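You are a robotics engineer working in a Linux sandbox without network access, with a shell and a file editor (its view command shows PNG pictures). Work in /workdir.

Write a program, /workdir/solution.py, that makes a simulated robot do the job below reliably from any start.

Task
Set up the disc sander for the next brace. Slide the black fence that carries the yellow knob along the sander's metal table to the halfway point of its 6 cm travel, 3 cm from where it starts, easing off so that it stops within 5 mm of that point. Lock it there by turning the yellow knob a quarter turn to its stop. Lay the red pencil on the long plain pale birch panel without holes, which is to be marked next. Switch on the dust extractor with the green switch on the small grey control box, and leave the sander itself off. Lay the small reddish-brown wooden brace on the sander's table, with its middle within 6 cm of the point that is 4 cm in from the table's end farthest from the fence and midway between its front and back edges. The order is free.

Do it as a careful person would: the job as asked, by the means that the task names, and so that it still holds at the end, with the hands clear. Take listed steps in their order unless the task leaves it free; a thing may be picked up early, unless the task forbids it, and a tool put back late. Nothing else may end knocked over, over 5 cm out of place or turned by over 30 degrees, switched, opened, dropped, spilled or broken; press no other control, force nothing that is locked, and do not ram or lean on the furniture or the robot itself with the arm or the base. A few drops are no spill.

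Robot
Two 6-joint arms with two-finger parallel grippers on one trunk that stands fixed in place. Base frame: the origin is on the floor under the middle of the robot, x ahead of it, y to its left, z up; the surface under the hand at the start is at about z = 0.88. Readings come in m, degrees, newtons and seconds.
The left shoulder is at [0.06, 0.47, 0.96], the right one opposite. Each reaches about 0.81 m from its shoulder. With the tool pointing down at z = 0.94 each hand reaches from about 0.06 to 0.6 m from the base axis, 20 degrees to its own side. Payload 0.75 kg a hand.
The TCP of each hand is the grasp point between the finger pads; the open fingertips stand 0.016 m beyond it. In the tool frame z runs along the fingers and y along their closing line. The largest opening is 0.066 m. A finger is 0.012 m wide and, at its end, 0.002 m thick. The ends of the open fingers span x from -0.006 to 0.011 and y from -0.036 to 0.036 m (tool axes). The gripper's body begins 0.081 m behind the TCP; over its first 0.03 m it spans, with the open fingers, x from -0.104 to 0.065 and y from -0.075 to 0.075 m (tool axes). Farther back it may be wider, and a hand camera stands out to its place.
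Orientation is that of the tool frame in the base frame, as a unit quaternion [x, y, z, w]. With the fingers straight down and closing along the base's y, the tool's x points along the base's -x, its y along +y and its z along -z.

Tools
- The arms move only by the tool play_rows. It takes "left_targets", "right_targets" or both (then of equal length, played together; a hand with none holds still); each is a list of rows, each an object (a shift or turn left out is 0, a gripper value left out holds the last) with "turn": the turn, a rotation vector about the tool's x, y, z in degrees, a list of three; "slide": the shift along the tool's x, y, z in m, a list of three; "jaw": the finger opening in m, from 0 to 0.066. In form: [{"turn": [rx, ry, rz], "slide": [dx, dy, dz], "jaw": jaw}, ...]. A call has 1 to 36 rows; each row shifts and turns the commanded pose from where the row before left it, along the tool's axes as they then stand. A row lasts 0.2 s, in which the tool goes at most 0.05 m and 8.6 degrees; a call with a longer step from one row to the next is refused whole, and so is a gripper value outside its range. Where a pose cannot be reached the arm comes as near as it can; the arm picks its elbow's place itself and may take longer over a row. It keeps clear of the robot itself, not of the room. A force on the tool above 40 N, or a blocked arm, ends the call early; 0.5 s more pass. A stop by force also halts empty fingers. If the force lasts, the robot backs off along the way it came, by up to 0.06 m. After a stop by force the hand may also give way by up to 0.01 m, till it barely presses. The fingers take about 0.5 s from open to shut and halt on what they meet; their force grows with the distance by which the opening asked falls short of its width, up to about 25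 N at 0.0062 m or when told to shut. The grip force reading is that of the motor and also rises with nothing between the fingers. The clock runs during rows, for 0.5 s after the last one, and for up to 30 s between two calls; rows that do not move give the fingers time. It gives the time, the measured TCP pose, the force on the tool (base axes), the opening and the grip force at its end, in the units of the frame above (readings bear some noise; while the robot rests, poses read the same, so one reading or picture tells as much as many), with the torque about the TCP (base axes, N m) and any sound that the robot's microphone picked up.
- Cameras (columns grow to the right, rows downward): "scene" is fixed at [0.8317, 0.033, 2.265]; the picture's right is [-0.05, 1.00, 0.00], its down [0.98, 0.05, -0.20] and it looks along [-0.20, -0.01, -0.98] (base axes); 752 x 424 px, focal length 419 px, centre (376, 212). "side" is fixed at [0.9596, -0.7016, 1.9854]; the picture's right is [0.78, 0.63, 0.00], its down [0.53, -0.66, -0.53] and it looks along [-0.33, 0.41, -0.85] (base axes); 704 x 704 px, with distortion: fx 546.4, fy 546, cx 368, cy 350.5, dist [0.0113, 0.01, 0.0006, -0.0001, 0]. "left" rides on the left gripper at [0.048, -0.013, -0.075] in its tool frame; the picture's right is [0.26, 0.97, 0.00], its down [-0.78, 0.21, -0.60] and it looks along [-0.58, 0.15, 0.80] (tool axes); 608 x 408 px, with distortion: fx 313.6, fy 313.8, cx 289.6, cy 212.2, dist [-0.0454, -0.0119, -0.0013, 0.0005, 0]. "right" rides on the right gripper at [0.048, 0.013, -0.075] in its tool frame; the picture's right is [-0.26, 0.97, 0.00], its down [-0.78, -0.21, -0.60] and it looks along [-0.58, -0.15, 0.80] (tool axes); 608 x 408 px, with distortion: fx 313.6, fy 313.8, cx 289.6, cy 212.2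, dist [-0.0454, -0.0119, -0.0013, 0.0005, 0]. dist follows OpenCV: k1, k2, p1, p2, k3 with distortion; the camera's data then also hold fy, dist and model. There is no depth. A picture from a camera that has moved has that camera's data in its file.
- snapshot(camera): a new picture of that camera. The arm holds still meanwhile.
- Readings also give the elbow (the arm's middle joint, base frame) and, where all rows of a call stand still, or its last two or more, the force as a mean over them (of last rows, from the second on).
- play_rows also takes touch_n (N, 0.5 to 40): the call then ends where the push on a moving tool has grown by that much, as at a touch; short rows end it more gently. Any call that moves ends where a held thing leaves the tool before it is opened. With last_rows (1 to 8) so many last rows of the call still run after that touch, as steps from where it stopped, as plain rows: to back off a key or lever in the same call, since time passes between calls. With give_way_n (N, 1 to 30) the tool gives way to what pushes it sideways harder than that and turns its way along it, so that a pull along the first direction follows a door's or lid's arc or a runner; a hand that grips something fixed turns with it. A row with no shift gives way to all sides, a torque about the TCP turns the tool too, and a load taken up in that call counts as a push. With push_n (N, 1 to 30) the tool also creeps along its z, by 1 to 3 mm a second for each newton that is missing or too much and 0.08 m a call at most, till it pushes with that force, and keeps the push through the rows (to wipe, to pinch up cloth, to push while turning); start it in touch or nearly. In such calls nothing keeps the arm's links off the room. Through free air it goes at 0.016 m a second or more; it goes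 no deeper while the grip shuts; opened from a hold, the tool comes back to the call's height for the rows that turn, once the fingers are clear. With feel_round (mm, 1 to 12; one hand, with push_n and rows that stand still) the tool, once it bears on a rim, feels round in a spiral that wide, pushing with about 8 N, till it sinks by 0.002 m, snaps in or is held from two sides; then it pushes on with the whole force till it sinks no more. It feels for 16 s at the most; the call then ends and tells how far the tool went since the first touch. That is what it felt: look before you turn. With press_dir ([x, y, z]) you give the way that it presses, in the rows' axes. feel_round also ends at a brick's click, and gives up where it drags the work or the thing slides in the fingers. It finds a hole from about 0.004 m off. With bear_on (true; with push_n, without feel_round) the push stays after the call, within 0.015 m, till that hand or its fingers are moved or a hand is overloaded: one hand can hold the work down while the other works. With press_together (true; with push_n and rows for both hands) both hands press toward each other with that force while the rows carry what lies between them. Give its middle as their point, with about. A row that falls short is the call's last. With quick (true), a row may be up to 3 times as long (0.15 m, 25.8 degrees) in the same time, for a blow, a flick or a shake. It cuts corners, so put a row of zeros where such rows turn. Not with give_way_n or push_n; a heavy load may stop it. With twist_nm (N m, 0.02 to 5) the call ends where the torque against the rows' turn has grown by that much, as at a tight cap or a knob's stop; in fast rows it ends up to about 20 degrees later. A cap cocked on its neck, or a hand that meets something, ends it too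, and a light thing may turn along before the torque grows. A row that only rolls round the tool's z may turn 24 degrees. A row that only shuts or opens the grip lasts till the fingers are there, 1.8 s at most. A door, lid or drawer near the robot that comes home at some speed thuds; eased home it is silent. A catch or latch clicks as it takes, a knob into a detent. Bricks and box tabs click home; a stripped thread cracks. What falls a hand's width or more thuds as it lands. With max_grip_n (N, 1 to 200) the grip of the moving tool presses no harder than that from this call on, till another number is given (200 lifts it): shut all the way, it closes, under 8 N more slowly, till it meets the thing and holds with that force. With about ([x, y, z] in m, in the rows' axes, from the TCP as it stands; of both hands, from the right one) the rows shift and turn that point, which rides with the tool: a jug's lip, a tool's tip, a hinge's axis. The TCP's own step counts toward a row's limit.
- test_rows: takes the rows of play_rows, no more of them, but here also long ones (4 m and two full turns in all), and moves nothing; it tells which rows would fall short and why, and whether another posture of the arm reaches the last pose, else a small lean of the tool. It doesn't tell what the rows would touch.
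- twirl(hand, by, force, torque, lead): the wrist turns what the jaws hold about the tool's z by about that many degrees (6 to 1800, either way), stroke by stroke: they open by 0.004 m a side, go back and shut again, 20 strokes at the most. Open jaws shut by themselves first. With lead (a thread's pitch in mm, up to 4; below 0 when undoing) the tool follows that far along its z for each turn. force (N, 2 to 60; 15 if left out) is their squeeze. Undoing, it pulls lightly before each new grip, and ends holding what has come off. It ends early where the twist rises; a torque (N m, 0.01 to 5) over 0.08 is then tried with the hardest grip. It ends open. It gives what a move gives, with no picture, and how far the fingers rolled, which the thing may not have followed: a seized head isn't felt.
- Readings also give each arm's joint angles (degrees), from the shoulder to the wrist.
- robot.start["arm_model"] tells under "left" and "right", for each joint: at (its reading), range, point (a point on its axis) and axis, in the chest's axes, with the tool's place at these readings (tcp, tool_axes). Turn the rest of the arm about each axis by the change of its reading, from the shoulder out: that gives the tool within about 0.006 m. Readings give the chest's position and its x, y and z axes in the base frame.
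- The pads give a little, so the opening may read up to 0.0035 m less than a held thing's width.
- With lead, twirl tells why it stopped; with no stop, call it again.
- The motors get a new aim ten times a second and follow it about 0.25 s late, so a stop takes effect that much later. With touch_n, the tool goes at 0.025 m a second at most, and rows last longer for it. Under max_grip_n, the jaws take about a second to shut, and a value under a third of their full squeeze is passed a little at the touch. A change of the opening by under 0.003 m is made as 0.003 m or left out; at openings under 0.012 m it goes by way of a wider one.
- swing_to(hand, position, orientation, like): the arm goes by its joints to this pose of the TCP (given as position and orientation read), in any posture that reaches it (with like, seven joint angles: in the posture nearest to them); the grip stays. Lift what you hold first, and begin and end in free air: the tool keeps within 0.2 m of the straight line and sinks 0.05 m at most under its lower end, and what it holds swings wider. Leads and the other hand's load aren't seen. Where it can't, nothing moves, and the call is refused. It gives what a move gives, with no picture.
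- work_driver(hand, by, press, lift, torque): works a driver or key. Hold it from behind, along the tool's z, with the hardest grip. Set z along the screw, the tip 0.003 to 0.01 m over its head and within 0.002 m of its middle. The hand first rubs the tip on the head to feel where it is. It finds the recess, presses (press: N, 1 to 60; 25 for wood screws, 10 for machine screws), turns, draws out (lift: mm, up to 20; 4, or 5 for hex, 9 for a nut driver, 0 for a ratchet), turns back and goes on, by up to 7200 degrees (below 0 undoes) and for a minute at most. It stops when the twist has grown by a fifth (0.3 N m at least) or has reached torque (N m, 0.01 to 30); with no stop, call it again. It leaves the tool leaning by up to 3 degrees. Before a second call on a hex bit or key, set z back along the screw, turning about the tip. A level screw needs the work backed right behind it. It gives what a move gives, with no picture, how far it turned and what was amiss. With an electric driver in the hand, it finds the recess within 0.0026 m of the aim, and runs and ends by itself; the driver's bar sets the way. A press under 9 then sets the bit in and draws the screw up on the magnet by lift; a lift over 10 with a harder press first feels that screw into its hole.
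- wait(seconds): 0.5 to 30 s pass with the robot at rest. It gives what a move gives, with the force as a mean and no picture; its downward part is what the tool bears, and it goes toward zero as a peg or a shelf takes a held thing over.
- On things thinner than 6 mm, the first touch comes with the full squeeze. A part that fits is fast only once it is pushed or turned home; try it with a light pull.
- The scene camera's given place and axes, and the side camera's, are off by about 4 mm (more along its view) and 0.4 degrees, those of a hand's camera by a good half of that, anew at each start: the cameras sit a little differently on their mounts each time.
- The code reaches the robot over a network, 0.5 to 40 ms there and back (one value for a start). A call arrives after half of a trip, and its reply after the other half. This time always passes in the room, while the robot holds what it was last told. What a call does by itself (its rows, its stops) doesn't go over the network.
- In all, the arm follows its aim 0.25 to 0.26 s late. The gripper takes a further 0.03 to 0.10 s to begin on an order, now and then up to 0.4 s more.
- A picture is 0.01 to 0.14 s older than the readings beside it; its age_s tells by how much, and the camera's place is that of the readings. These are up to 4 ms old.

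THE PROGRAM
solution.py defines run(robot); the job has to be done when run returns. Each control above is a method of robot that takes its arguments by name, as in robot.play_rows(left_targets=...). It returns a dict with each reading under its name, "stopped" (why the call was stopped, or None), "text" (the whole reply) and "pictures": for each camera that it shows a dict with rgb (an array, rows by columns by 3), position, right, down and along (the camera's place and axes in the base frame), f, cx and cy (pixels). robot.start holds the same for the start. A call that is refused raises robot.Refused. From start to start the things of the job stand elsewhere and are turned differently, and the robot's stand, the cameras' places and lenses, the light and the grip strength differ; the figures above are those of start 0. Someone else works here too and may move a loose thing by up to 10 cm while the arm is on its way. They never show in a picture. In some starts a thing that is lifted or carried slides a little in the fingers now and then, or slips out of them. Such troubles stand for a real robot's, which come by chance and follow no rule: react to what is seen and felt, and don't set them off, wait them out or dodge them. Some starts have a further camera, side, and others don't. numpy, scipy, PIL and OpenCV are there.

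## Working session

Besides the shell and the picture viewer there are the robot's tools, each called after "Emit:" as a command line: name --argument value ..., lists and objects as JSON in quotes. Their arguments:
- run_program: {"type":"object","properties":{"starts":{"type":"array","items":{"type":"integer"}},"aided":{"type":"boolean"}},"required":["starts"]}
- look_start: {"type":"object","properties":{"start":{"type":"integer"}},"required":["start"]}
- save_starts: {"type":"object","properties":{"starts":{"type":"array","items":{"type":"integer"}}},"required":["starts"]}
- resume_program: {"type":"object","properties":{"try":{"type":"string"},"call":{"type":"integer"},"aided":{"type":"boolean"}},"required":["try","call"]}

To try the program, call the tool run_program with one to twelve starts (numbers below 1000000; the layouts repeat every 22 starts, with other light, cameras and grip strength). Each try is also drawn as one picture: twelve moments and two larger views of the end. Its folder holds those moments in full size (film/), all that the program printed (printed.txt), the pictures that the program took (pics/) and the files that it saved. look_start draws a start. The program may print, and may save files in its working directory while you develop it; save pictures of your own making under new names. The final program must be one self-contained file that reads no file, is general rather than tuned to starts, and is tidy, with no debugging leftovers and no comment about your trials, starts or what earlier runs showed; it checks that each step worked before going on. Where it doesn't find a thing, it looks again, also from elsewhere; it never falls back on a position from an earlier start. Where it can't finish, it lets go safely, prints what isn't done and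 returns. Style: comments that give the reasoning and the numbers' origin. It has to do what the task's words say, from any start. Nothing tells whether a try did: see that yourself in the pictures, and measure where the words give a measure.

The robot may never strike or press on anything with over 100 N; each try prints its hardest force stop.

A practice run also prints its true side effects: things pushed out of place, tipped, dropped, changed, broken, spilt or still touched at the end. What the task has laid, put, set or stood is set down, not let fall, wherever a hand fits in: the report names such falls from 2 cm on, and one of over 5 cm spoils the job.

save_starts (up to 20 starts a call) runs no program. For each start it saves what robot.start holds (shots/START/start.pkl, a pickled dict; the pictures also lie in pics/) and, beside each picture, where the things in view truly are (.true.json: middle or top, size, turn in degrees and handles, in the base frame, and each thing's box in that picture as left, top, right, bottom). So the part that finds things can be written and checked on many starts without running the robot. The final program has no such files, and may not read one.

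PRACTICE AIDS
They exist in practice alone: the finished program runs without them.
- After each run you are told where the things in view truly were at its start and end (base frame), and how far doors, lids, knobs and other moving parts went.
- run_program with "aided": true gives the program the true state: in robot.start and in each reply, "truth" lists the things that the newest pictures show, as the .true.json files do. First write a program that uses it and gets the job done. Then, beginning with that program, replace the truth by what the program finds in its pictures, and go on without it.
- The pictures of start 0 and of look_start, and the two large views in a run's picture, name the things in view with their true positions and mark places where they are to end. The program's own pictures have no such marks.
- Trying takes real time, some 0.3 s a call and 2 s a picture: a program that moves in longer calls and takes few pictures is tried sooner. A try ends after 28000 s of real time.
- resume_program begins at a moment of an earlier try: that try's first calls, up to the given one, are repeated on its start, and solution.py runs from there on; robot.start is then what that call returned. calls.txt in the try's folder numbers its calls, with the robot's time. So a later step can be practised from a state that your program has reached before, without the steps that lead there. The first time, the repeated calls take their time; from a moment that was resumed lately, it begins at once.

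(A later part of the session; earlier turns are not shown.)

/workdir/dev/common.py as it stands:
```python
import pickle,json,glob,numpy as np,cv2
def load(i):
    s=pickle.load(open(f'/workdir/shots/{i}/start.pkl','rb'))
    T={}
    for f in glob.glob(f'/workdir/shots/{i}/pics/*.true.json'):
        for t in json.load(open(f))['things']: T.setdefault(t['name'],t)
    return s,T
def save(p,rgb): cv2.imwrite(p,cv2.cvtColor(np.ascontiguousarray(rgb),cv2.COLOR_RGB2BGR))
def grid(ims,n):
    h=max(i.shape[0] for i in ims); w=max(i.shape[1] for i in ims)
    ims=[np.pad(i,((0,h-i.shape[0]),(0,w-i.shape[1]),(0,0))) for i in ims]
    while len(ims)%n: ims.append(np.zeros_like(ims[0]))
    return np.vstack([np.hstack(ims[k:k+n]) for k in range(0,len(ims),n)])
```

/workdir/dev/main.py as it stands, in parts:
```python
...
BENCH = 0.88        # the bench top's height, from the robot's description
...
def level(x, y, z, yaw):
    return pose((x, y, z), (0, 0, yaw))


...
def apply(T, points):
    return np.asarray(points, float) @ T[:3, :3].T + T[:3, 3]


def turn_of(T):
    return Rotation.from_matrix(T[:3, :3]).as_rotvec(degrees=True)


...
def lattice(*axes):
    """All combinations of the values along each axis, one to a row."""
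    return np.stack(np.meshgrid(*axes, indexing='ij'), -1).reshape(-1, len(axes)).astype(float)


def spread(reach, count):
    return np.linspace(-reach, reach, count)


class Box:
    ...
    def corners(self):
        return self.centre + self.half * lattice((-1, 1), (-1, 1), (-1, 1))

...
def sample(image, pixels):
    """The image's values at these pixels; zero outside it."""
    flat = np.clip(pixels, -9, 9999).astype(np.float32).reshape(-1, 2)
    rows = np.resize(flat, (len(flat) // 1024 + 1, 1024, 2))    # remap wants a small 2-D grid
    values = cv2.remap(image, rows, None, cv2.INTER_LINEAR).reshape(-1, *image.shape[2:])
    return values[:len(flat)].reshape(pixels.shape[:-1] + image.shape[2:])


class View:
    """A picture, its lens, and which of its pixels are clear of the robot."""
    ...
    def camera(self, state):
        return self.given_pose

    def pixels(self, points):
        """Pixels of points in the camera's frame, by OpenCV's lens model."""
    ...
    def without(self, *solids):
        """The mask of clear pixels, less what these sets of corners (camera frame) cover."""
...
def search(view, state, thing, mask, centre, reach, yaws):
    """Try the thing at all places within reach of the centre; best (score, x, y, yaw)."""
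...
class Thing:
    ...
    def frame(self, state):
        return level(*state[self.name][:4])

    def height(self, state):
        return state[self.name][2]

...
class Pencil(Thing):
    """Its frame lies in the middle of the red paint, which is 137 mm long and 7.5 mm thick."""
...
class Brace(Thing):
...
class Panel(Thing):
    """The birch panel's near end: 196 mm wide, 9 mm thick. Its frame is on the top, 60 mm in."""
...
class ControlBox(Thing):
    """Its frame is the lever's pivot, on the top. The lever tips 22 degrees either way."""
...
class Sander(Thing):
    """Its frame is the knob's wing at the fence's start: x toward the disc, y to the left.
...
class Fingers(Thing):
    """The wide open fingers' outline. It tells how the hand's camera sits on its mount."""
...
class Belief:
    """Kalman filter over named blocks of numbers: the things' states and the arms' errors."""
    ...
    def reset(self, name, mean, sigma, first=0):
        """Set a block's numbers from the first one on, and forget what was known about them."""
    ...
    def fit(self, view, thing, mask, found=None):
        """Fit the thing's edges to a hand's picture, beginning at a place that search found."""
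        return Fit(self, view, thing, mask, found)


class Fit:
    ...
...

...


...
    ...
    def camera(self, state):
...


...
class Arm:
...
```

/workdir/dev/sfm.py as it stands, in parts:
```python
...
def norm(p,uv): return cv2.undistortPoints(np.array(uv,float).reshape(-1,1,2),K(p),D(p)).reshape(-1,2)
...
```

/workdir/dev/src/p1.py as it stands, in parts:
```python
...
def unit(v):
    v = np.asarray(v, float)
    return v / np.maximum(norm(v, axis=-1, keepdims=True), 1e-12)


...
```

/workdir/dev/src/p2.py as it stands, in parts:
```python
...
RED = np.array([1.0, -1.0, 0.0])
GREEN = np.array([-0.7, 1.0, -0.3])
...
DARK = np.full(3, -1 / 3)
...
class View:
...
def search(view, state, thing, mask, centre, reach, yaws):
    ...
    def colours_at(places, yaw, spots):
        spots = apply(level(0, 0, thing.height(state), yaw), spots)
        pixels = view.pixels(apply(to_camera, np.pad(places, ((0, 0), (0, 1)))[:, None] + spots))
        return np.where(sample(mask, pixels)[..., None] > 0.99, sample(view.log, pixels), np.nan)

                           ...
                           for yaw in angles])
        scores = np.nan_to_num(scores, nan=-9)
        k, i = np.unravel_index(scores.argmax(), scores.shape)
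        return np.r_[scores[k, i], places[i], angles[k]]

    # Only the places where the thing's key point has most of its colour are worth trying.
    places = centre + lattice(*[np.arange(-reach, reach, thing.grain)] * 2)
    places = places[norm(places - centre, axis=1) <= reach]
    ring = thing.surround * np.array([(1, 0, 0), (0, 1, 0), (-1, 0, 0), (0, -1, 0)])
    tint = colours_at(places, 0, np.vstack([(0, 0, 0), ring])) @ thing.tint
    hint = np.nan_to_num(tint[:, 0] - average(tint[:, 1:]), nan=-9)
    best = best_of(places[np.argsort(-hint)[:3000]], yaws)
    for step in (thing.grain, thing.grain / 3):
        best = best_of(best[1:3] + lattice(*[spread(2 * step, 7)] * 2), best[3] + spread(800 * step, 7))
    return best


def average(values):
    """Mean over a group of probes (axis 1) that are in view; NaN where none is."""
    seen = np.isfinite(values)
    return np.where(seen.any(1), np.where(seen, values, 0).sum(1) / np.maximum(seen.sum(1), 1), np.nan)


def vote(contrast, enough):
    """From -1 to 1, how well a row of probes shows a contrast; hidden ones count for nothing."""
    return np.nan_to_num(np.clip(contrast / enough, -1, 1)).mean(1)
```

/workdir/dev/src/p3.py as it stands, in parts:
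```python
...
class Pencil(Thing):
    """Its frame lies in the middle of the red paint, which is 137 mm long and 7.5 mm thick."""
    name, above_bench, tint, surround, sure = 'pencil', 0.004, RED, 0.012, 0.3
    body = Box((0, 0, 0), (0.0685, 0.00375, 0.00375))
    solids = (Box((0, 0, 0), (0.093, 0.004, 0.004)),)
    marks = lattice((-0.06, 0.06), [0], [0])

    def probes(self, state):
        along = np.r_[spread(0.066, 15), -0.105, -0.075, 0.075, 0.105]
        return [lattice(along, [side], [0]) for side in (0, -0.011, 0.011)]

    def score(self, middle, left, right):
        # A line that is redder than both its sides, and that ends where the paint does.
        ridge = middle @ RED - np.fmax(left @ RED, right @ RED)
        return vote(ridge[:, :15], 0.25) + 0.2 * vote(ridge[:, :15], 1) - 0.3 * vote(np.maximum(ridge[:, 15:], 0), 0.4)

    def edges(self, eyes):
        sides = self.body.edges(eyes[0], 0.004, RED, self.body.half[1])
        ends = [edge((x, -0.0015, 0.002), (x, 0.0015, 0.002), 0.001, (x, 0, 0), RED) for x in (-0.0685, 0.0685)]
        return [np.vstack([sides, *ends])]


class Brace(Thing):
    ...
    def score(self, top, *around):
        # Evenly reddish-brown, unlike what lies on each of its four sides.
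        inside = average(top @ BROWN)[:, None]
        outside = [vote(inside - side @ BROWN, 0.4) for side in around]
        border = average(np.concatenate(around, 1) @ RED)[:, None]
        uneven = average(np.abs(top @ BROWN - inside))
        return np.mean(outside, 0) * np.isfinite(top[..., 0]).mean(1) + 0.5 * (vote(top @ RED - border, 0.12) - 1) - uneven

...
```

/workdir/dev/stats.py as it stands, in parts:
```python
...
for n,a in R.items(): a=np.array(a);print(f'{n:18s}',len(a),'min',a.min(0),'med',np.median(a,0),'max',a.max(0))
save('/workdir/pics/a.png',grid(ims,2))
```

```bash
        """Move the thing's marks to where the search saw them, which is good to about 3 mm."""
        seen = apply(inv(self.view.camera(self.belief)) @ found, self.thing.marks)
        noise = 0.003 * self.view.focal[0] / seen[:, 2].mean()
        for _ in range(3):
            pixels, J = self.slopes([self.thing.marks])
            J, miss = J.reshape(-1, len(self.u)) / noise, (self.view.pixels(seen) - pixels).ravel() / noise
            self.cov = inv(np.eye(len(self.u)) + J.T @ J)
            self.u = self.cov @ J.T @ (miss + J @ self.u)

    def measure(self, reach=None):
        """For each edge point in view: its part, its slopes across the edge, the contrast there."""
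        parts = self.parts(self.u)
        groups = self.thing.edges([inv(T)[:3, 3] for T in parts])
        rows, part = np.vstack(groups), np.repeat(np.arange(len(groups)), [len(g) for g in groups])
        pixels, J = self.slopes([g[:, :3] for g in groups])
        along = unit(self.project([g[:, :3] + 1e-4 * g[:, 3:6] for g in groups], self.u) - pixels)
        outward = self.project([g[:, :3] + 1e-4 * g[:, 6:9] for g in groups], self.u) - pixels
        normals = along[:, ::-1] * (1, -1)
        normals *= np.where((normals * outward).sum(1) < 0, -1, 1)[:, None]
        seen = sample(self.mask, pixels) > 0.99
        points = np.vstack([apply(T, g[:, :3]) for T, g in zip(parts, groups)])
        for k, box in self.thing.blinds():
            back = inv(parts[k])
            seen &= (part == k) | ~box.hides(back[:3, 3], apply(back, points))
        if seen.sum() < 10:
            return None
        J = np.einsum('nd,ndu->nu', normals, J)[seen]
        if reach is None:
            reach = int(np.clip(4 * np.sqrt(np.einsum('nu,uv,nv->n', J, self.cov, J).max()), 8, 70))
        self.pixels = pixels[seen]
        return (part[seen], J,
                *self.view.edge_strength(self.mask, pixels[seen], normals[seen], rows[seen, 9:], reach))

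    def sweep(self):
        """Find the best of the many ways to match the edges, by sampling ever more narrowly."""
        measured = self.measure()
        if measured is None:
            return False
        _, J, steps, strength = measured
        strength = strength / (strength + 0.12)
        root = np.linalg.cholesky(self.cov)
        basis = root @ np.linalg.svd(J @ root, full_matrices=False)[2][:8].T    # all that shows
        mean, cov = np.zeros(basis.shape[1]), 1.5 * np.eye(basis.shape[1])
        rows = np.arange(len(J))
        for _ in range(8):
            tries = self.belief.random.multivariate_normal(mean, cov, 1500)
            shift = tries @ (J @ basis).T
            blurred = gaussian_filter1d(strength, max(1.0, 0.4 * shift.std(0).mean()), axis=1)
            index = np.clip(np.rint(2 * (shift - steps[0])).astype(int), 0, len(steps) - 1)
            score = blurred[rows, index].sum(1) - 0.25 * ((self.u + tries @ basis.T) ** 2).sum(1)
            best = tries[np.argsort(-score)[:60]]
            mean, cov = best.mean(0), 0.8 * np.cov(best.T) + 0.2 * cov
        self.u = self.u + basis @ mean
        self.cov = 0.25 * self.cov
        return True

    def refine(self, width):
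        """One Gauss-Newton step toward the edges within about this many pixels."""
        measured = self.measure(8)
        if measured is None:
            self.support[:] = 0
            return
        part, J, steps, strength = measured
        places, sure = edge_peaks(steps, strength)
        votes = sure ** 2 * np.exp(-0.5 * (places / width) ** 2)
        total = votes.sum(1)
        miss, self.hits = (votes * places).sum(1) / (total + 1e-9), total / (total + 0.05)
        weight = self.hits / self.NOISE ** 2
        self.cov = inv(np.eye(len(self.u)) + J.T @ (J * weight[:, None]))
        self.u = self.cov @ J.T @ (weight * (miss + J @ self.u))
        # The share of each part's edges that the picture shows; a few points alone don't count.
        self.support = np.array([self.hits[part == k].sum() / max((part == k).sum(), 15)
                                 for k in range(len(self.support))])

    def good(self):
        return self.support.min() > 0.45 and norm(self.u) < 7

    def accept(self):
        belief = self.belief
        gain = belief.cov[:, self.slots] @ inv(self.root).T
        belief.mean = belief.mean + gain @ self.u
        belief.cov = belief.cov - gain @ (np.eye(len(self.u)) - self.cov) @ gain.T


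E
cat > p5.py <<'E'
# ---------------------------------------------------------------------------------- arms

JOINTS = [0, 1, 3, 4, 5, 6]     # the third of the seven readings belongs to no joint


def finger_corners(gap, side, margin=0.0):
    """A finger is a wedge: thin at its tip, 42 mm thick at its root 65 mm behind the TCP."""
    tip = lattice((-0.002 - margin, 0.011 + margin), (-margin, 0.003 + margin), [TIP + margin])
    root = lattice((-0.015 - margin, 0.026 + margin), (-margin, 0.042 + margin), [-0.065])
    return (np.vstack([tip, root]) + (0, gap / 2, 0)) * (1, side, 1)


class HandView(View):
    """A picture of a hand's camera, whose true pose depends on the arm's errors."""

    def __init__(self, picture, arm):
        super().__init__(picture)
        self.arm = arm
        self.joints = arm.chain.solve(self.given_pose @ inv(arm.mount), arm.joints())
        to_camera = inv(self.camera(arm.belief)) @ self.tool(arm.belief)
        self.clear = self.without(*[apply(to_camera, finger_corners(arm.gap(), side, 0.001)) for side in (-1, 1)])

    def tool(self, state):
        play = state['play']
        return self.arm.true_pose(self.joints, state) @ pose(play[:3], play[3:])

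    def camera(self, state):
        error = state[self.arm.name]
        return self.tool(state) @ self.arm.mount @ pose(error[9:12], error[12:15])


class Chain:
    """An arm's kinematics, from the robot's own model."""

    def __init__(self, start, name):
        model = start['arm_model'][name]
        chest = pose(start['chest position'], turn_of(np.array(start['chest axes']).T))
        self.rest, self.range = np.array(model['at'])[JOINTS], np.array(model['range'])[JOINTS]
        self.axes = unit(np.array(model['axis'])[JOINTS]) @ chest[:3, :3].T
        self.points = apply(chest, np.array(model['point'])[JOINTS])
        self.tool = chest @ pose(model['tcp'], turn_of(np.array(model['tool_axes']).T))
        self.shoulder, elbow, wrist = self.points[[1, 2, 4]]
        self.span = norm(elbow - self.shoulder) + norm(wrist - elbow)
        self.wrist = apply(inv(self.tool), wrist)       # in the tool's frame

    def links(self, joints):
        """How far each link is from where it rests."""
        T, links = np.eye(4), []
        for axis, point, angle in zip(self.axes, self.points, joints - self.rest):
            step = pose(turn=axis * angle)
            step[:3, 3] = point - step[:3, :3] @ point
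            T = T @ step
            links.append(T)
        return np.array(links)

    def pose(self, joints):
        return self.links(joints)[-1] @ self.tool

    def solve(self, target, joints):
        """The joints for a pose, by Newton steps from the given ones; None if there are none."""
        joints = np.array(joints, float)
        for _ in range(40):
            links = self.links(joints)
            T = links[-1] @ self.tool
            miss = np.r_[(target - T)[:3, 3], np.radians(turn_of(target @ inv(T)))]
            if np.abs(miss).max() < 1e-6:
                return joints
            axes = np.einsum('jab,jb->ja', links[:, :3, :3], self.axes)
            points = np.einsum('jab,jb->ja', links[:, :3, :3], self.points) + links[:, :3, 3]
            J = np.hstack([np.cross(axes, T[:3, 3] - points), axes]).T
            step = np.linalg.solve(J.T @ J + 1e-6 * np.eye(6), J.T @ miss)
            joints += np.degrees(step) * min(1, 0.4 / np.abs(step).max())
        return None


class Arm:
    # Its errors: six joint offsets, a shift of the whole arm, and the camera's shift and turn
    # on its mount. Their sizes follow the description: some millimetres, 2 to 6 degrees in all.
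    ERRORS = np.r_[1.5, 1.5, 1.5, 3, 2.5, 2.5, [0.007] * 3, [0.003] * 3, [0.3] * 3]

    def __init__(self, robot, name, belief):
        self.robot, self.name, self.belief = robot, name, belief
        self.chain, self.reply = Chain(robot.start, name), robot.start
        self.mount = inv(self.read_pose()) @ View(robot.start['pictures'][name]).given_pose
        self.command = self.home = self.joints()
        belief.reset(name, np.zeros(15), self.ERRORS)

    def reading(self, what):
        return self.reply[f'{self.name}_{what}']

    def gap(self):
        return self.reading('finger_gap')

    def read_pose(self):
        return pose(self.reading('position'), Rotation.from_quat(self.reading('orientation')).as_rotvec(degrees=True))

    def joints(self):
        """The pose is read more finely than the joints' angles, so they are taken from it."""
        coarse = np.array(self.reading('joint angles'))[JOINTS]
        fine = self.chain.solve(self.read_pose(), coarse)
        return coarse if fine is None else fine

    def true_pose(self, joints, state):
        error = state[self.name]
        return moved(self.chain.pose(joints + error[:6]), error[6:9])

    def tool(self):
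        return self.true_pose(self.joints(), self.belief)


E
cd ..; cat > build.sh <<'E'
#!/bin/bash
# build.sh [tail]  -> dev/main.py (clean) and solution.py (with an optional development tail)
cd /workdir/dev; cat src/p*.py > main.py
if [ -n "$1" ]; then cat main.py "$@" > ../solution.py; fi
E
chmod +x build.sh; ./build.sh
cat > t_scene.py <<'E'
import sys,time
from main import *
from common import *
np.set_printoptions(suppress=True,linewidth=200,precision=2)
ids=[int(a) for a in sys.argv[1:]] or range(40)
for i in ids:
    s,T=load(i);v=View(s['pictures']['scene']);B=Belief();dy=T['fence lock']['centre'][1]-.049
    out=f'{i:2d}';t0=time.time();mask=v.clear
    for th,extra,true in [(Sander(),[0,0],[.483,.049+dy,0]),(ControlBox(),[22],[.6,.27+dy,0]),(Panel(),[],[.576,-.341+dy,-1]),(Brace(),[],T['hardwood brace']['centre'][:2]+[T['hardwood brace']['yaw']]),(Pencil(),[],T['pencil']['centre'][:2]+[T['pencil']['yaw']] if 'pencil' in T else [0,0,0])]:
        B.reset(th.name,[0,0,BENCH+th.above_bench,0]+extra,np.ones(4+len(extra)))
        b=search(v,B,th,mask,np.array([.3,0]),.65,th.yaws)
        B.reset(th.name,[b[1],b[2],BENCH+th.above_bench,b[3]]+extra,np.ones(4+len(extra)))
        if th.name=='sander': mask=v.without(*[apply(inv(v.given_pose)@th.frame(B),x.corners()) for x in th.solids])
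        e=(b[1:3]-true[:2])*1e3
        out+=f' |{th.name[:3]} {b[0]:.2f} {e[0]:4.0f} {e[1]:4.0f} {wrap(b[3]-true[2],180):3.0f}'+('!' if norm(e)>20 else ' ')
    print(out,f'{time.time()-t0:.1f}s',flush=True)
E
python t_scene.py
```

```text
 0 |san 1.07    1  -12   3  |con 1.09   -2  -12  -2  |pan 0.94   -5  -15  -0  |bra 0.97    2   -8   0  |pen 0.45   -5  -25   0! 3.7s
 1 |san 1.12   11   -7   1  |con 1.22   10  -10   5  |pan 0.94   10  -16   1  |bra 0.69 -196  484  -2! |pen 1.12   18  -18  -0! 3.6s
 2 |san 1.09    3   -1   2  |con 1.10   -1    2   3  |pan 0.94   -1    2   0  |bra 0.91    6    2   0  |pen 0.69   -2   -5  -1  2.9s
 3 |san 1.10   -2   -2   2  |con 1.10   -9    1   2  |pan 0.93   -9    0  -1  |bra 0.94    2    5   0  |pen 0.85 -124  270  71! 2.8s
 4 |san 1.10    7    5   2  |con 1.13    8    7   0  |pan 0.93    7    9  -0  |bra 0.99    9   14   1  |pen 0.96   12    3   0  2.8s
 5 |san 1.10    0   -4   2  |con 1.21    2   -5   5  |pan 0.93    0   -6   1  |bra 0.93    3  -10   2  |pen 1.11    5   -0   1  3.0s
 6 |san 1.10    1    1   2  |con 1.11   -6    4  -4  |pan 0.91   -5    5  -1  |bra 0.91    3    4   1  |pen 0.86  -16   -2  -0  3.3s
 7 |san 1.11  -10   -5   1  |con 1.08   -9    1 -13  |pan 0.94   -9   -1   0  |bra 0.97   -6   -3   5  |pen 0.34 -103   62   6! 3.4s
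 8 |san 1.09    2  -10   2  |con 1.08   -2   -3   2  |pan 0.94   -3   -4  -0  |bra 0.95    6   -5  -1  |pen 0.86    3    2   1  3.1s
 9 |san 1.14   -1   11   2  |con 1.20    2    6   8  |pan 0.72    1    6   0  |bra 0.92    7    6  -1  |pen 1.07    2   11   0  3.1s
10 |san 1.06   -2   -8   3  |con 1.03    2   -4   2  |pan 0.94   -6   -2  -0  |bra 0.92 -216  330  46! |pen 0.85    6   -5  -1  2.9s
11 |san 1.11   -8    8   2  |con 1.10  -13   12   6  |pan 0.93   -9   12   1  |bra 0.94   -7   12   1  |pen 0.64  -15    3   0  3.2s
12 |san 1.07   -3    3  -3  |con 0.53   -2    7 -13  |pan 0.94   -5    6  -1  |bra 0.90    3    5   1  |pen 0.48   -4    6   0  3.2s
13 |san 1.13    9    3   2  |con 1.17    3    4   1  |pan 0.93    4    3   0  |bra 0.87   11    2   1  |pen 1.09    5   -5   1  3.3s
14 |san 1.08    2   -1   2  |con 1.10   -5    2  -0  |pan 0.93   -7    4  -1  |bra 0.93   -1    8  -1  |pen 0.97    2   -1   1  3.1s
15 |san 1.07   -6   -0   1  |con 1.17   -3   -4  -3  |pan 0.93   -9   -7   0  |bra 0.67 -217  396   0! |pen 1.05   -2   -5  -0  3.2s
16 |san 1.11    5    3   2  |con 1.07    2    7   4  |pan 0.93    4    8   0  |bra 0.88    7   12  -6  |pen 0.78    6   -1  -0  3.0s
17 |san 1.10    0   -9   1  |con 1.11   -3   -4  -1  |pan 0.91   -1   -1   2  |bra 0.90    1   -4  -1  |pen 0.58   -3   -9  -0  2.8s
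18 |san 1.13    1   -1   2  |con 1.18   -3   -0   1  |pan 0.94   -9   -6   0  |bra 0.87    1   -2   0  |pen 1.08   -9  -12   0  3.0s
19 |san 1.07    2   -6   3  |con 1.14   -6   -7  -0  |pan 0.92   -6   -4  -2  |bra 0.92   -2    2  -1  |pen 0.99  -10   -2  -0  3.2s
20 |san 1.10    9   -8   2  |con 1.07    2   -6   1  |pan 0.94    1   -0   1  |bra 0.88    4   -4   0  |pen 0.99    5  -10   1  3.3s
21 |san 1.10    4   -2   2  |con 1.09   -3   -2   5  |pan 0.94   -2    4  -1  |bra 0.89    4    3  -1  |pen 0.98   -8    3  -0  4.1s
22 |san 1.08    4   -4   2  |con 1.03   -1    1   1  |pan 0.94   -3    2   0  |bra 0.88    6   -1   0  |pen 0.54   -4   -9   1  3.5s
23 |san 1.09   -1   -7   2  |con 0.92   -4    5 -33  |pan 0.91   -1   -0  -1  |bra 0.95    1   -2  -1  |pen 0.59 -158  -36 -66! 3.4s
24 |san 1.05   -4   -2   2  |con 1.17   -1   -9   1  |pan 0.94   -3   -2  -0  |bra 0.94    8   -2  -0  |pen 1.03    1  -11   0  3.6s
25 |san 1.10  -13   -6   3  |con 1.20   -7   -8   2  |pan 0.94  -11  -10   1  |bra 0.94   -5   -4  -1  |pen 1.10   -2   -7  -1  3.1s
26 |san 1.11  -14   -7   2  |con 1.05  -17   -4   2  |pan 0.94  -21   -8   2! |bra 0.89  -17   -9  -0  |pen 0.83  -17  -21   1! 2.6s
27 |san 1.07    6    3   2  |con 1.13    0    3   4  |pan 0.93   -2    5   0  |bra 0.91    8   11  -1  |pen 0.72    1    7   0  3.0s
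28 |san 1.17    6   -6  -0  |con 1.13    7   -5  -3  |pan 0.93    6   -4   2  |bra 0.87   10   -1   3  |pen 1.08    3   -8  -0  3.2s
29 |san 1.09    1   -2   2  |con 1.01   -3    6  -3  |pan 0.92   -3    2  -0  |bra 0.93    0    2   4  |pen 0.47   -5   -8  -1  3.3s
30 |san 1.10    1   -4   1  |con 1.09   -4   -4   4  |pan 0.92    1   -3  -0  |bra 0.89    2   -0  -2  |pen 1.04   -3    3   0  3.3s
31 |san 1.12   11    2   2  |con 1.17    5    1  -1  |pan 0.94    4    2   1  |bra 0.87   12   11  -2  |pen 1.03    5    7   0  3.2s
32 |san 1.09    4   -6   2  |con 0.99    1    0 -11  |pan 0.91   -2   -1  -0  |bra 0.91   -2   -1   1  |pen 0.47    8   -4  -1  3.3s
33 |san 1.12    8    3   0  |con 1.15   -0    4  -1  |pan 0.94   -5    7   0  |bra 0.96    1    6  -2  |pen 0.32  -80  169  20! 3.3s
34 |san 1.07   -6   -3   4  |con 1.14  -11   -8   7  |pan 0.94  -20  -10  -0! |bra 0.91  -13   -7  -0  |pen 1.06  -12   -6  -0  3.4s
35 |san 1.07    7    1   3  |con 1.13    5    2   4  |pan 0.93    1    4  -1  |bra 0.91   12    4  -1  |pen 0.35  -37  -30  -6! 3.0s
36 |san 1.11    2    3   1  |con 1.19   -9    6   8  |pan 0.94   -5    9   2  |bra 0.92   -2    9  -2  |pen 1.11    5    4   2  3.3s
37 |san 1.08   14   -2   2  |con 1.11    8    1  -1  |pan 0.93   15    1   1  |bra 0.92   15    2   2  |pen 0.89   17    1  -0  3.0s
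38 |san 1.08    1   -8   1  |con 1.05    6   -1 -15  |pan 0.90    7   -4   0  |bra 0.90    8   -3  -4  |pen 0.54    5  -13  -1  3.2s
39 |san 1.09    8   -9   1  |con 1.15    2  -12   0  |pan 0.93    2  -13  -1  |bra 0.90    8   -5  -0  |pen 1.02    3  -22   0! 3.0s
```

```bash
cd /workdir/dev; cat > t_show.py <<'E'
import sys
from main import *
from common import *
ims=[]
for i in map(int,sys.argv[1:]):
    s,T=load(i);v=View(s['pictures']['scene'])
    xs,ys=np.arange(.15,.7,.002),np.arange(-.7,.3,.002)
    P=lattice(xs,ys,[.885]).reshape(len(xs),len(ys),3)
    im=sample(v.rgb,v.pixels(apply(inv(v.given_pose),P))).astype(np.uint8).copy()
    for n in('pencil','hardwood brace'):
        if n in T:
            c=T[n]['centre'];a=np.radians(T[n]['yaw']);h=T[n]['size'][0]/2+.01
            for sg in(-1,1): cv2.circle(im,(int((c[1]+sg*h*np.sin(a)+.7)/.002),int((c[0]+sg*h*np.cos(a)-.15)/.002)),2,(0,0,255),-1)
    cv2.putText(im,str(i),(5,20),0,.7,(0,255,0),2);ims.append(im)
save('/workdir/pics/a.png',grid(ims,3))
E
python t_show.py 1 10 15 3 7 23 33 35 12
```

```text
(no output)
```

View /workdir/pics/a.png

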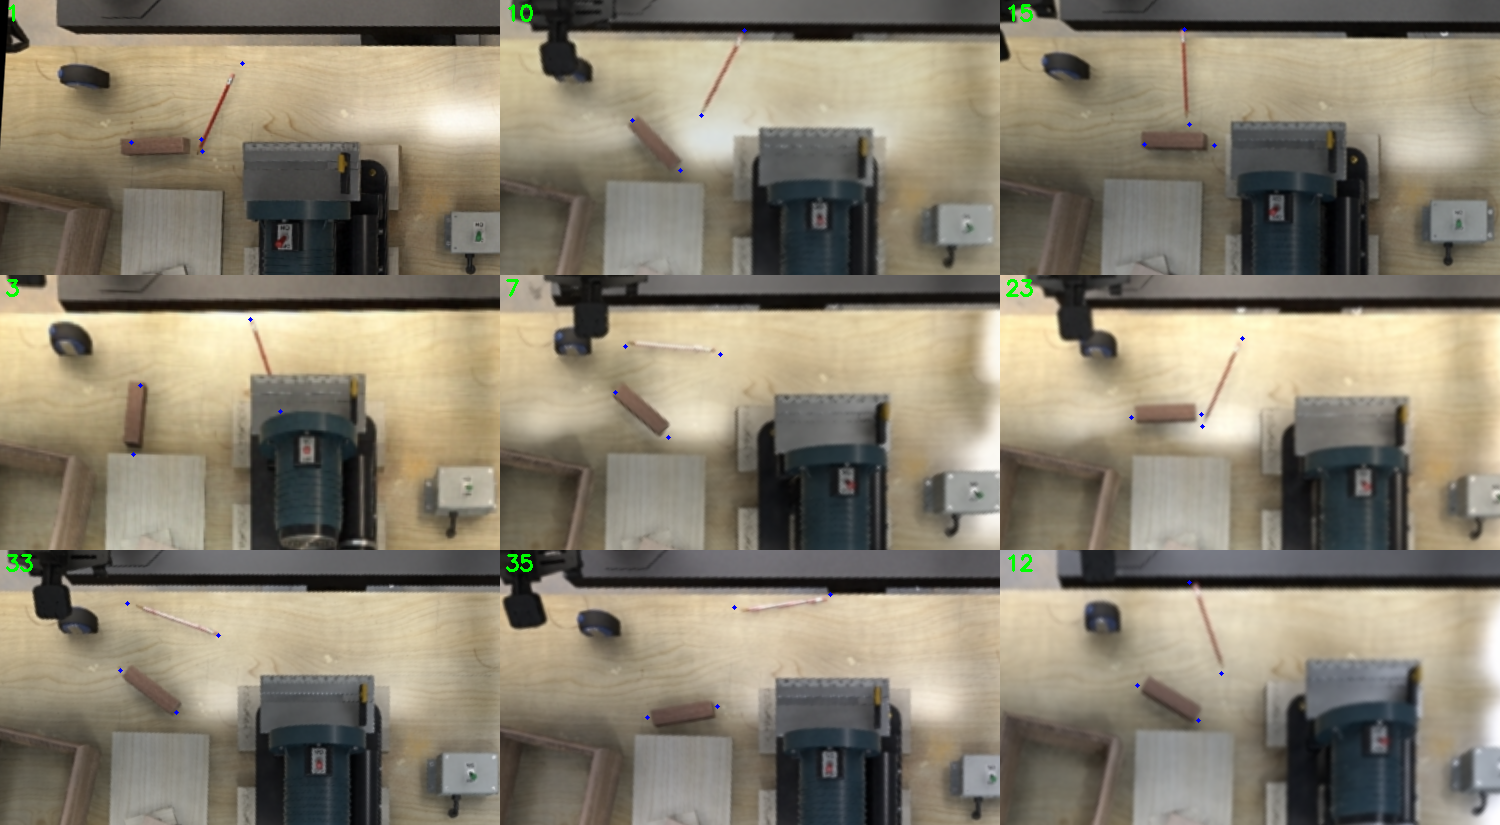

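```bash
cd /workdir/dev; python - <<'E'
import re
def sub(f,a,b):
    s=open(f).read();assert s.count(a)==1,(f,a,s.count(a));open(f,'w').write(s.replace(a,b))
sub('src/p2.py','''    ring = thing.surround * np.array([(1, 0, 0), (0, 1, 0), (-1, 0, 0), (0, -1, 0)])
    tint = colours_at(places, 0, np.vstack([(0, 0, 0), ring])) @ thing.tint
    hint = np.nan_to_num(tint[:, 0] - average(tint[:, 1:]), nan=-9)
''','''    ring = thing.surround * unit([(1, 0, 0), (1, 1, 0), (0, 1, 0), (-1, 1, 0)])
    tint = colours_at(places, 0, np.vstack([(0, 0, 0), ring, -ring])) @ thing.tint
    hint = np.nan_to_num(tint[:, :1] - np.fmax(tint[:, 1:5], tint[:, 5:]), nan=-9).max(1)
''')
sub('src/p3.py','''        ridge = middle @ RED - np.fmax(left @ RED, right @ RED)
        return vote(ridge[:, :15], 0.25) + 0.2 * vote(ridge[:, :15], 1) - 0.3 * vote(np.maximum(ridge[:, 15:], 0), 0.4)
''','''        # Redness is taken as lack of green, which also holds where the gloss shines white.
        ridge = middle @ self.tint - np.fmax(left @ self.tint, right @ self.tint)
        unlike = vote(np.abs((left - right) @ DARK), 1.5)
        return (vote(ridge[:, :15], 0.15) + 0.3 * vote(ridge[:, :15], 1) - unlike
                - 0.3 * vote(np.maximum(ridge[:, 15:], 0), 0.3))
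''')
sub('src/p3.py',"'pencil', 0.004, RED,","'pencil', 0.004, -GREEN,")
sub('src/p3.py','''        return np.mean(outside, 0) * np.isfinite(top[..., 0]).mean(1) + 0.5 * (vote(top @ RED - border, 0.12) - 1) - uneven''',
'''        unlike = vote(np.abs((around[0] - around[1]) @ DARK), 2)
        return (np.mean(outside, 0) * np.isfinite(top[..., 0]).mean(1) - uneven - unlike
                + 0.5 * (vote(top @ RED - border, 0.12) - 1))''')
E
cat > sub.py <<'E'
def sub(f,a,b):
    f='/workdir/dev/src/'+f;s=open(f).read();assert s.count(a)==1,(f,a,s.count(a));open(f,'w').write(s.replace(a,b))
E
./build.sh; python t_scene.py | cut -c1-3,52-
```

```text
 0   |pan 0.94   -5  -15  -0  |bra 0.82    2   -7   1  |pen 0.52   -5  -23   1! 3.3s
 1   |pan 0.94   10  -16   1  |bra 0.83   17  -21  -4! |pen 1.06   16  -17   0! 3.4s
 2   |pan 0.94   -1    2   0  |bra 0.79    8    2   2  |pen 0.64   -2   -4  -1  3.0s
 3   |pan 0.93   -9    0  -1  |bra 0.90   -4    7  -2  |pen 0.65  -25   -6   0! 3.2s
 4   |pan 0.93    7    9  -0  |bra 0.88    9   14   1  |pen 0.79   13    2  -0  3.0s
 5   |pan 0.93    0   -6   1  |bra 0.79    4   -9   2  |pen 1.09    5   -1   0  3.3s
 6   |pan 0.91   -5    5  -1  |bra 0.79    8    9   1  |pen 0.87  -13    0   1  3.1s
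 7   |pan 0.94   -9   -1   0  |bra 0.83   -8   -7   5  |pen 0.13   -6   -6   0  3.0s
 8   |pan 0.94   -3   -4  -0  |bra 0.77    8   -7  -6  |pen 0.89    1   -1   1  2.9s
 9   |pan 0.72    1    6   0  |bra 0.87    7   15   0  |pen 1.04    2   11  -1  3.0s
10   |pan 0.94   -6   -2  -0  |bra 0.66    0   -2   0  |pen 0.82    1   -3  -0  3.1s
11   |pan 0.93   -9   12   1  |bra 0.84   -9    6  -3  |pen 0.74  -16    3   0  3.2s
12   |pan 0.94   -5    6  -1  |bra 0.73    8    2  -2  |pen 0.47    7    9  -0  3.1s
13   |pan 0.93    4    3   0  |bra 0.78   16    3  -8  |pen 0.98    6   -4  -2  3.1s
14   |pan 0.93   -7    4  -1  |bra 0.80    5    6   1  |pen 0.92    2   -1   1  3.4s
15   |pan 0.93   -9   -7   0  |bra 0.85   -0   -6   1  |pen 1.00   -2   -5   1  3.1s
16   |pan 0.93    4    8   0  |bra 0.77    8   13  -7  |pen 0.84    5    0  -0  3.5s
17   |pan 0.91   -1   -1   2  |bra 0.73    7   -2   0  |pen 0.60   -3   -9  -0  3.1s
18   |pan 0.94   -9   -6   0  |bra 0.70    5   -4  -1  |pen 1.02   -9  -12  -0  3.3s
19   |pan 0.92   -6   -4  -2  |bra 0.76   -1    3  -1  |pen 0.95  -10   -3   0  3.0s
20   |pan 0.94    1   -0   1  |bra 0.74   15   -3   1  |pen 0.91    5  -10   1  3.2s
21   |pan 0.94   -2    4  -1  |bra 0.71   14    3   0  |pen 0.97   -9    4  -0  3.0s
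22   |pan 0.94   -3    2   0  |bra 0.74   11   -1  -1  |pen 0.48   -3   -6   0  3.1s
23   |pan 0.91   -1   -0  -1  |bra 0.85    2    0   6  |pen 0.61    3   -4  -0  3.2s
24   |pan 0.94   -3   -2  -0  |bra 0.85    7    6   0  |pen 0.98    1  -10   0  3.2s
25   |pan 0.94  -11  -10   1  |bra 0.89   -7   -3   0  |pen 1.08   -3   -7  -0  3.2s
26   |pan 0.94  -21   -8   2! |bra 0.74   -7   -6  -2  |pen 0.71  -17  -21   1! 3.0s
27   |pan 0.93   -2    5   0  |bra 0.75    9   11  -1  |pen 0.76    1    7   0  3.2s
28   |pan 0.93    6   -4   2  |bra 0.68   14   -2   1  |pen 1.05    4   -7   1  3.2s
29   |pan 0.92   -3    2  -0  |bra 0.82    1    1   3  |pen 0.43   -3   13  -1  3.2s
30   |pan 0.92    1   -3  -0  |bra 0.85    3    3  -6  |pen 0.98   -4    3   0  3.1s
31   |pan 0.94    4    2   1  |bra 0.87   11    9  -6  |pen 0.80    7    0  -2  3.4s
32   |pan 0.91   -2   -1  -0  |bra 0.76   -1   -2   1  |pen 0.44    4   -2  -1  3.3s
33   |pan 0.94   -5    7   0  |bra 0.87    1    5  -3  |pen 0.42    0    4   0  3.2s
34   |pan 0.94  -20  -10  -0! |bra 0.83  -13   -7  -1  |pen 1.02  -13   -6  -2  3.3s
35   |pan 0.93    1    4  -1  |bra 0.78   14    2  -4  |pen 0.38    9   -6  -0  2.9s
36   |pan 0.94   -5    9   2  |bra 0.78   10   10   0  |pen 1.06    5    4   2  3.2s
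37   |pan 0.93   15    1   1  |bra 0.82   21    8   1! |pen 0.89   12    1  -0  3.0s
38   |pan 0.90    7   -4   0  |bra 0.84    4   -3  -3  |pen 0.55    4  -13  -0  3.1s
39   |pan 0.93    2  -13  -1  |bra 0.71   13   -5   1  |pen 0.96    2  -19   0  3.0s
```

```bash
cd /workdir/dev; cat > t_hand.py <<'E'
import sys,time,types
from main import *
from common import *
np.set_printoptions(suppress=True,linewidth=200,precision=2)
S=pickle.load(open('map.pkl','rb'));V=S['V']
start=pickle.load(open('/workdir/runs/005_start0/log.pkl','rb'))[0]['start']
robot=types.SimpleNamespace(start=start)
B=Belief();B.reset('play',np.zeros(6),np.ones(6)*1e-3);arms={n:Arm(robot,n,B) for n in('left','right')}
ims=[]
def draw(v,f,txt):
    im=v.rgb.astype(np.uint8).copy();im[v.clear==0]//=2
    if hasattr(f,'hits'):
        for p,h in zip(f.pixels,f.hits): cv2.circle(im,tuple(map(int,np.round(p))),1,(0,255,255) if h>.5 else (255,0,255),-1)
    cv2.putText(im,txt,(5,400),0,.6,(0,255,0),2);ims.append(im)
for n,a in arms.items():
    v=HandView(start['pictures'][n],a);f=B.fit(v,Fingers(v),np.ones_like(v.clear));print(n,f.support,norm(f.u));f.accept();print(B[n][9:12]*1e3)
v=View(start['pictures']['scene']);TH={};mask=v.clear
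for th,extra in [(Sander(),[0,0]),(ControlBox(),[22]),(Panel(),[]),(Brace(),[]),(Pencil(),[])]:
    B.reset(th.name,[0,0,BENCH+th.above_bench,0]+extra,np.ones(4+len(extra)))
    b=search(v,B,th,mask,np.array([.3,0]),.65,th.yaws);TH[th.name[:3]]=th
    B.reset(th.name,[b[1],b[2],BENCH+th.above_bench,b[3]]+extra,[.01,.01,.001,4]+{'san':[.0003,1],'con':[1.5]}.get(th.name[:3],[]))
    if th.name=='sander': mask=v.without(*[apply(inv(v.given_pose)@th.frame(B),x.corners()) for x in th.solids])
for a in sys.argv[1:]:
    i,n=int(a[3:]),a[:3];th=TH[n];arm=arms[V[i]['side']];arm.reply=V[i]['read'];t0=time.time()
    v=HandView(V[i]['pic'],arm)
    b=search(v,B,th,v.clear,B[th.name][:2],.05,B[th.name][3]+spread(12,7))
    found=level(b[1],b[2],th.height(B),b[3])
    f=B.fit(v,th,v.clear,found)
    if f.good(): f.accept()
    B['play'][:]=0
    T=np.eye(4);T[:3,:3]=S['Rs'][i].T;T[:3,3]=S['Cs'][i]
    rel=T@inv(v.camera(B))@th.frame(B)
    print(a,f'score {b[0]:.2f}',((b[1:3]-B[th.name][:2])*1e3).round(),'sup',f.support,f'|u| {norm(f.u):.1f}',f.good(),'in map',(rel[:3,3]*1e3).round(1),turn_of(rel).round(1),'state',(B[th.name][:3]*1e3).round(1),B[th.name][3:],f'{time.time()-t0:.1f}s')
    draw(v,f,a)
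print(B['left'][:6],B['left'][6:9]*1e3,B['right'][:6],B['right'][6:9]*1e3)
save('/workdir/pics/a.png',grid(ims[-9:],3))
E
python t_hand.py san5 san6 san9 san11 san14 san16 con80 con81 con82 con83 san89 san92 san94 pen99 pen100 bra101 bra104 pan102 pan103
```

```text
left [0.92] 1.9442695852242453
[ 3.96 -1.4   3.7 ]
right [0.92] 1.0728818273496092
[-2.   -1.35  0.28]
san5 score 0.41 [-33.  24.] sup [0.85 0.68 0.88] |u| 3.2 True in map [ 481.8   48.7 1101.5] [ 0.   1.  -0.1] state [ 489.6   45.5 1100.1] [-1.32 -0.    0.29] 0.2s
san6 score 0.29 [10. -2.] sup [0.88 0.78 0.87] |u| 0.6 True in map [ 482.1   48.7 1101.4] [ 0.2  1.1 -0.2] state [ 489.    46.1 1100.1] [-1.27 -0.    0.14] 0.2s
san9 score 1.09 [-2.  2.] sup [0.81 0.72 0.89] |u| 1.3 True in map [ 481.9   48.5 1101.3] [ 0.2  0.7 -0.1] state [ 487.6   47.5 1100.1] [-1.01 -0.    0.53] 0.2s
san11 score 0.96 [-8.  9.] sup [0.85 0.76 0.87] |u| 0.8 True in map [ 481.6   48.5 1101.1] [-0.   0.4 -0.1] state [ 487.3   47.4 1100.1] [-0.93 -0.    0.68] 0.2s
san14 score 1.04 [-5.  2.] sup [0.79 0.82 0.89] |u| 1.4 True in map [ 481.8   48.1 1100.9] [ 0.1  0.4 -0.2] state [ 487.6   47.1 1100.1] [-0.88 -0.    0.71] 0.2s
san16 score -0.15 [33. 32.] sup [0.9  0.9  0.88] |u| 0.8 True in map [ 481.8   48.6 1100.9] [0.1 0.5 0.1] state [ 487.    47.5 1100.1] [-0.82 -0.    0.82] 0.2s
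con80 score 0.98 [2. 7.] sup [0.68 0.89] |u| 2.3 True in map [598.4 271.5 939.1] [ 0.3  0.3 -0.1] state [602.4 263.5 938.6] [-1.33 21.88] 0.1s
con81 score 0.93 [ 4. -1.] sup [0.72 0.82] |u| 1.7 True in map [601.1 270.9 937. ] [ 0.2  0.2 -0. ] state [603.6 263.3 937.9] [-1.27 21.63] 0.1s
con82 score 1.03 [ 3. -1.] sup [0.77 0.86] |u| 1.7 True in map [599.  271.4 937.8] [ 0.1 -0.  -0.3] state [602.7 263.6 938.2] [-1.36 21.35] 0.1s
con83 score 0.94 [4. 4.] sup [0.67 0.84] |u| 1.1 True in map [599.6 271.1 937.7] [0.1 0.4 0. ] state [602.6 263.5 938.1] [-1.08 21.08] 0.1s
san89 score 0.33 [44.  8.] sup [0.46 0.6  0.58] |u| 2.3 True in map [ 521.6   56.  1118.9] [-1.1 -6.3 -1.9] state [ 487.6   48.5 1101.9] [-0.71 -0.    0.8 ] 0.2s
san92 score 0.54 [-17.  31.] sup [0.39 0.49 0.13] |u| 5.5 False in map [ 515.    58.1 1118.8] [-0.8 -6.4 -1.5] state [ 487.6   48.5 1101.9] [-0.71 -0.    0.8 ] 0.2s
san94 score -0.65 [ 39. -28.] sup [0.52 0.   0.  ] |u| 5.2 False in map [ 506.3   61.  1114.1] [-1.2 -6.1 -0.5] state [ 487.6   48.5 1101.9] [-0.71 -0.    0.8 ] 0.1s
pen99 score 1.14 [-8.  1.] sup [0.91] |u| 2.8 True in map [ 366.7 -262.   883.3] [-5.7 -4.3 77.2] state [ 342.5 -270.9  883.8] [75.8] 0.1s
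pen100 score 0.78 [-10. -44.] sup [0.85] |u| 0.8 True in map [ 366.7 -267.3  880.4] [-6.1 -3.4 77.3] state [ 343.1 -271.6  883.8] [75.91] 0.1s
bra101 score 0.51 [-19.   6.] sup [0.9] |u| 3.9 True in map [ 448.8 -271.3  894.5] [  1.3  -5.3 -90.5] state [ 429.1 -269.   895.9] [-90.45] 0.1s
bra104 score 0.01 [-6. -5.] sup [0.88] |u| 1.9 True in map [ 448.7 -269.7  886. ] [  1.5  -5.  -90.5] state [ 431.  -270.2  895.7] [-89.76] 0.1s
pan102 score 0.59 [-7. -0.] sup [0.88] |u| 2.5 True in map [ 575.8 -337.9  890.8] [-2.  -3.5 -1.8] state [ 559.5 -338.6  888.7] [-1.] 0.1s
pan103 score 0.48 [ 6. -3.] sup [0.82] |u| 3.7 True in map [ 575.3 -338.4  889.6] [-1.1 -3.  -1.3] state [ 561.7 -340.3  888.4] [-0.54] 0.1s
[-0.06  0.06 -0.24 -4.65 -1.9  -2.7 ] [  5.09 -13.94  -0.51] [ 1.23  0.95 -1.85 -0.78  1.73 -0.24] [ -6.8  -12.47  -0.56]
```

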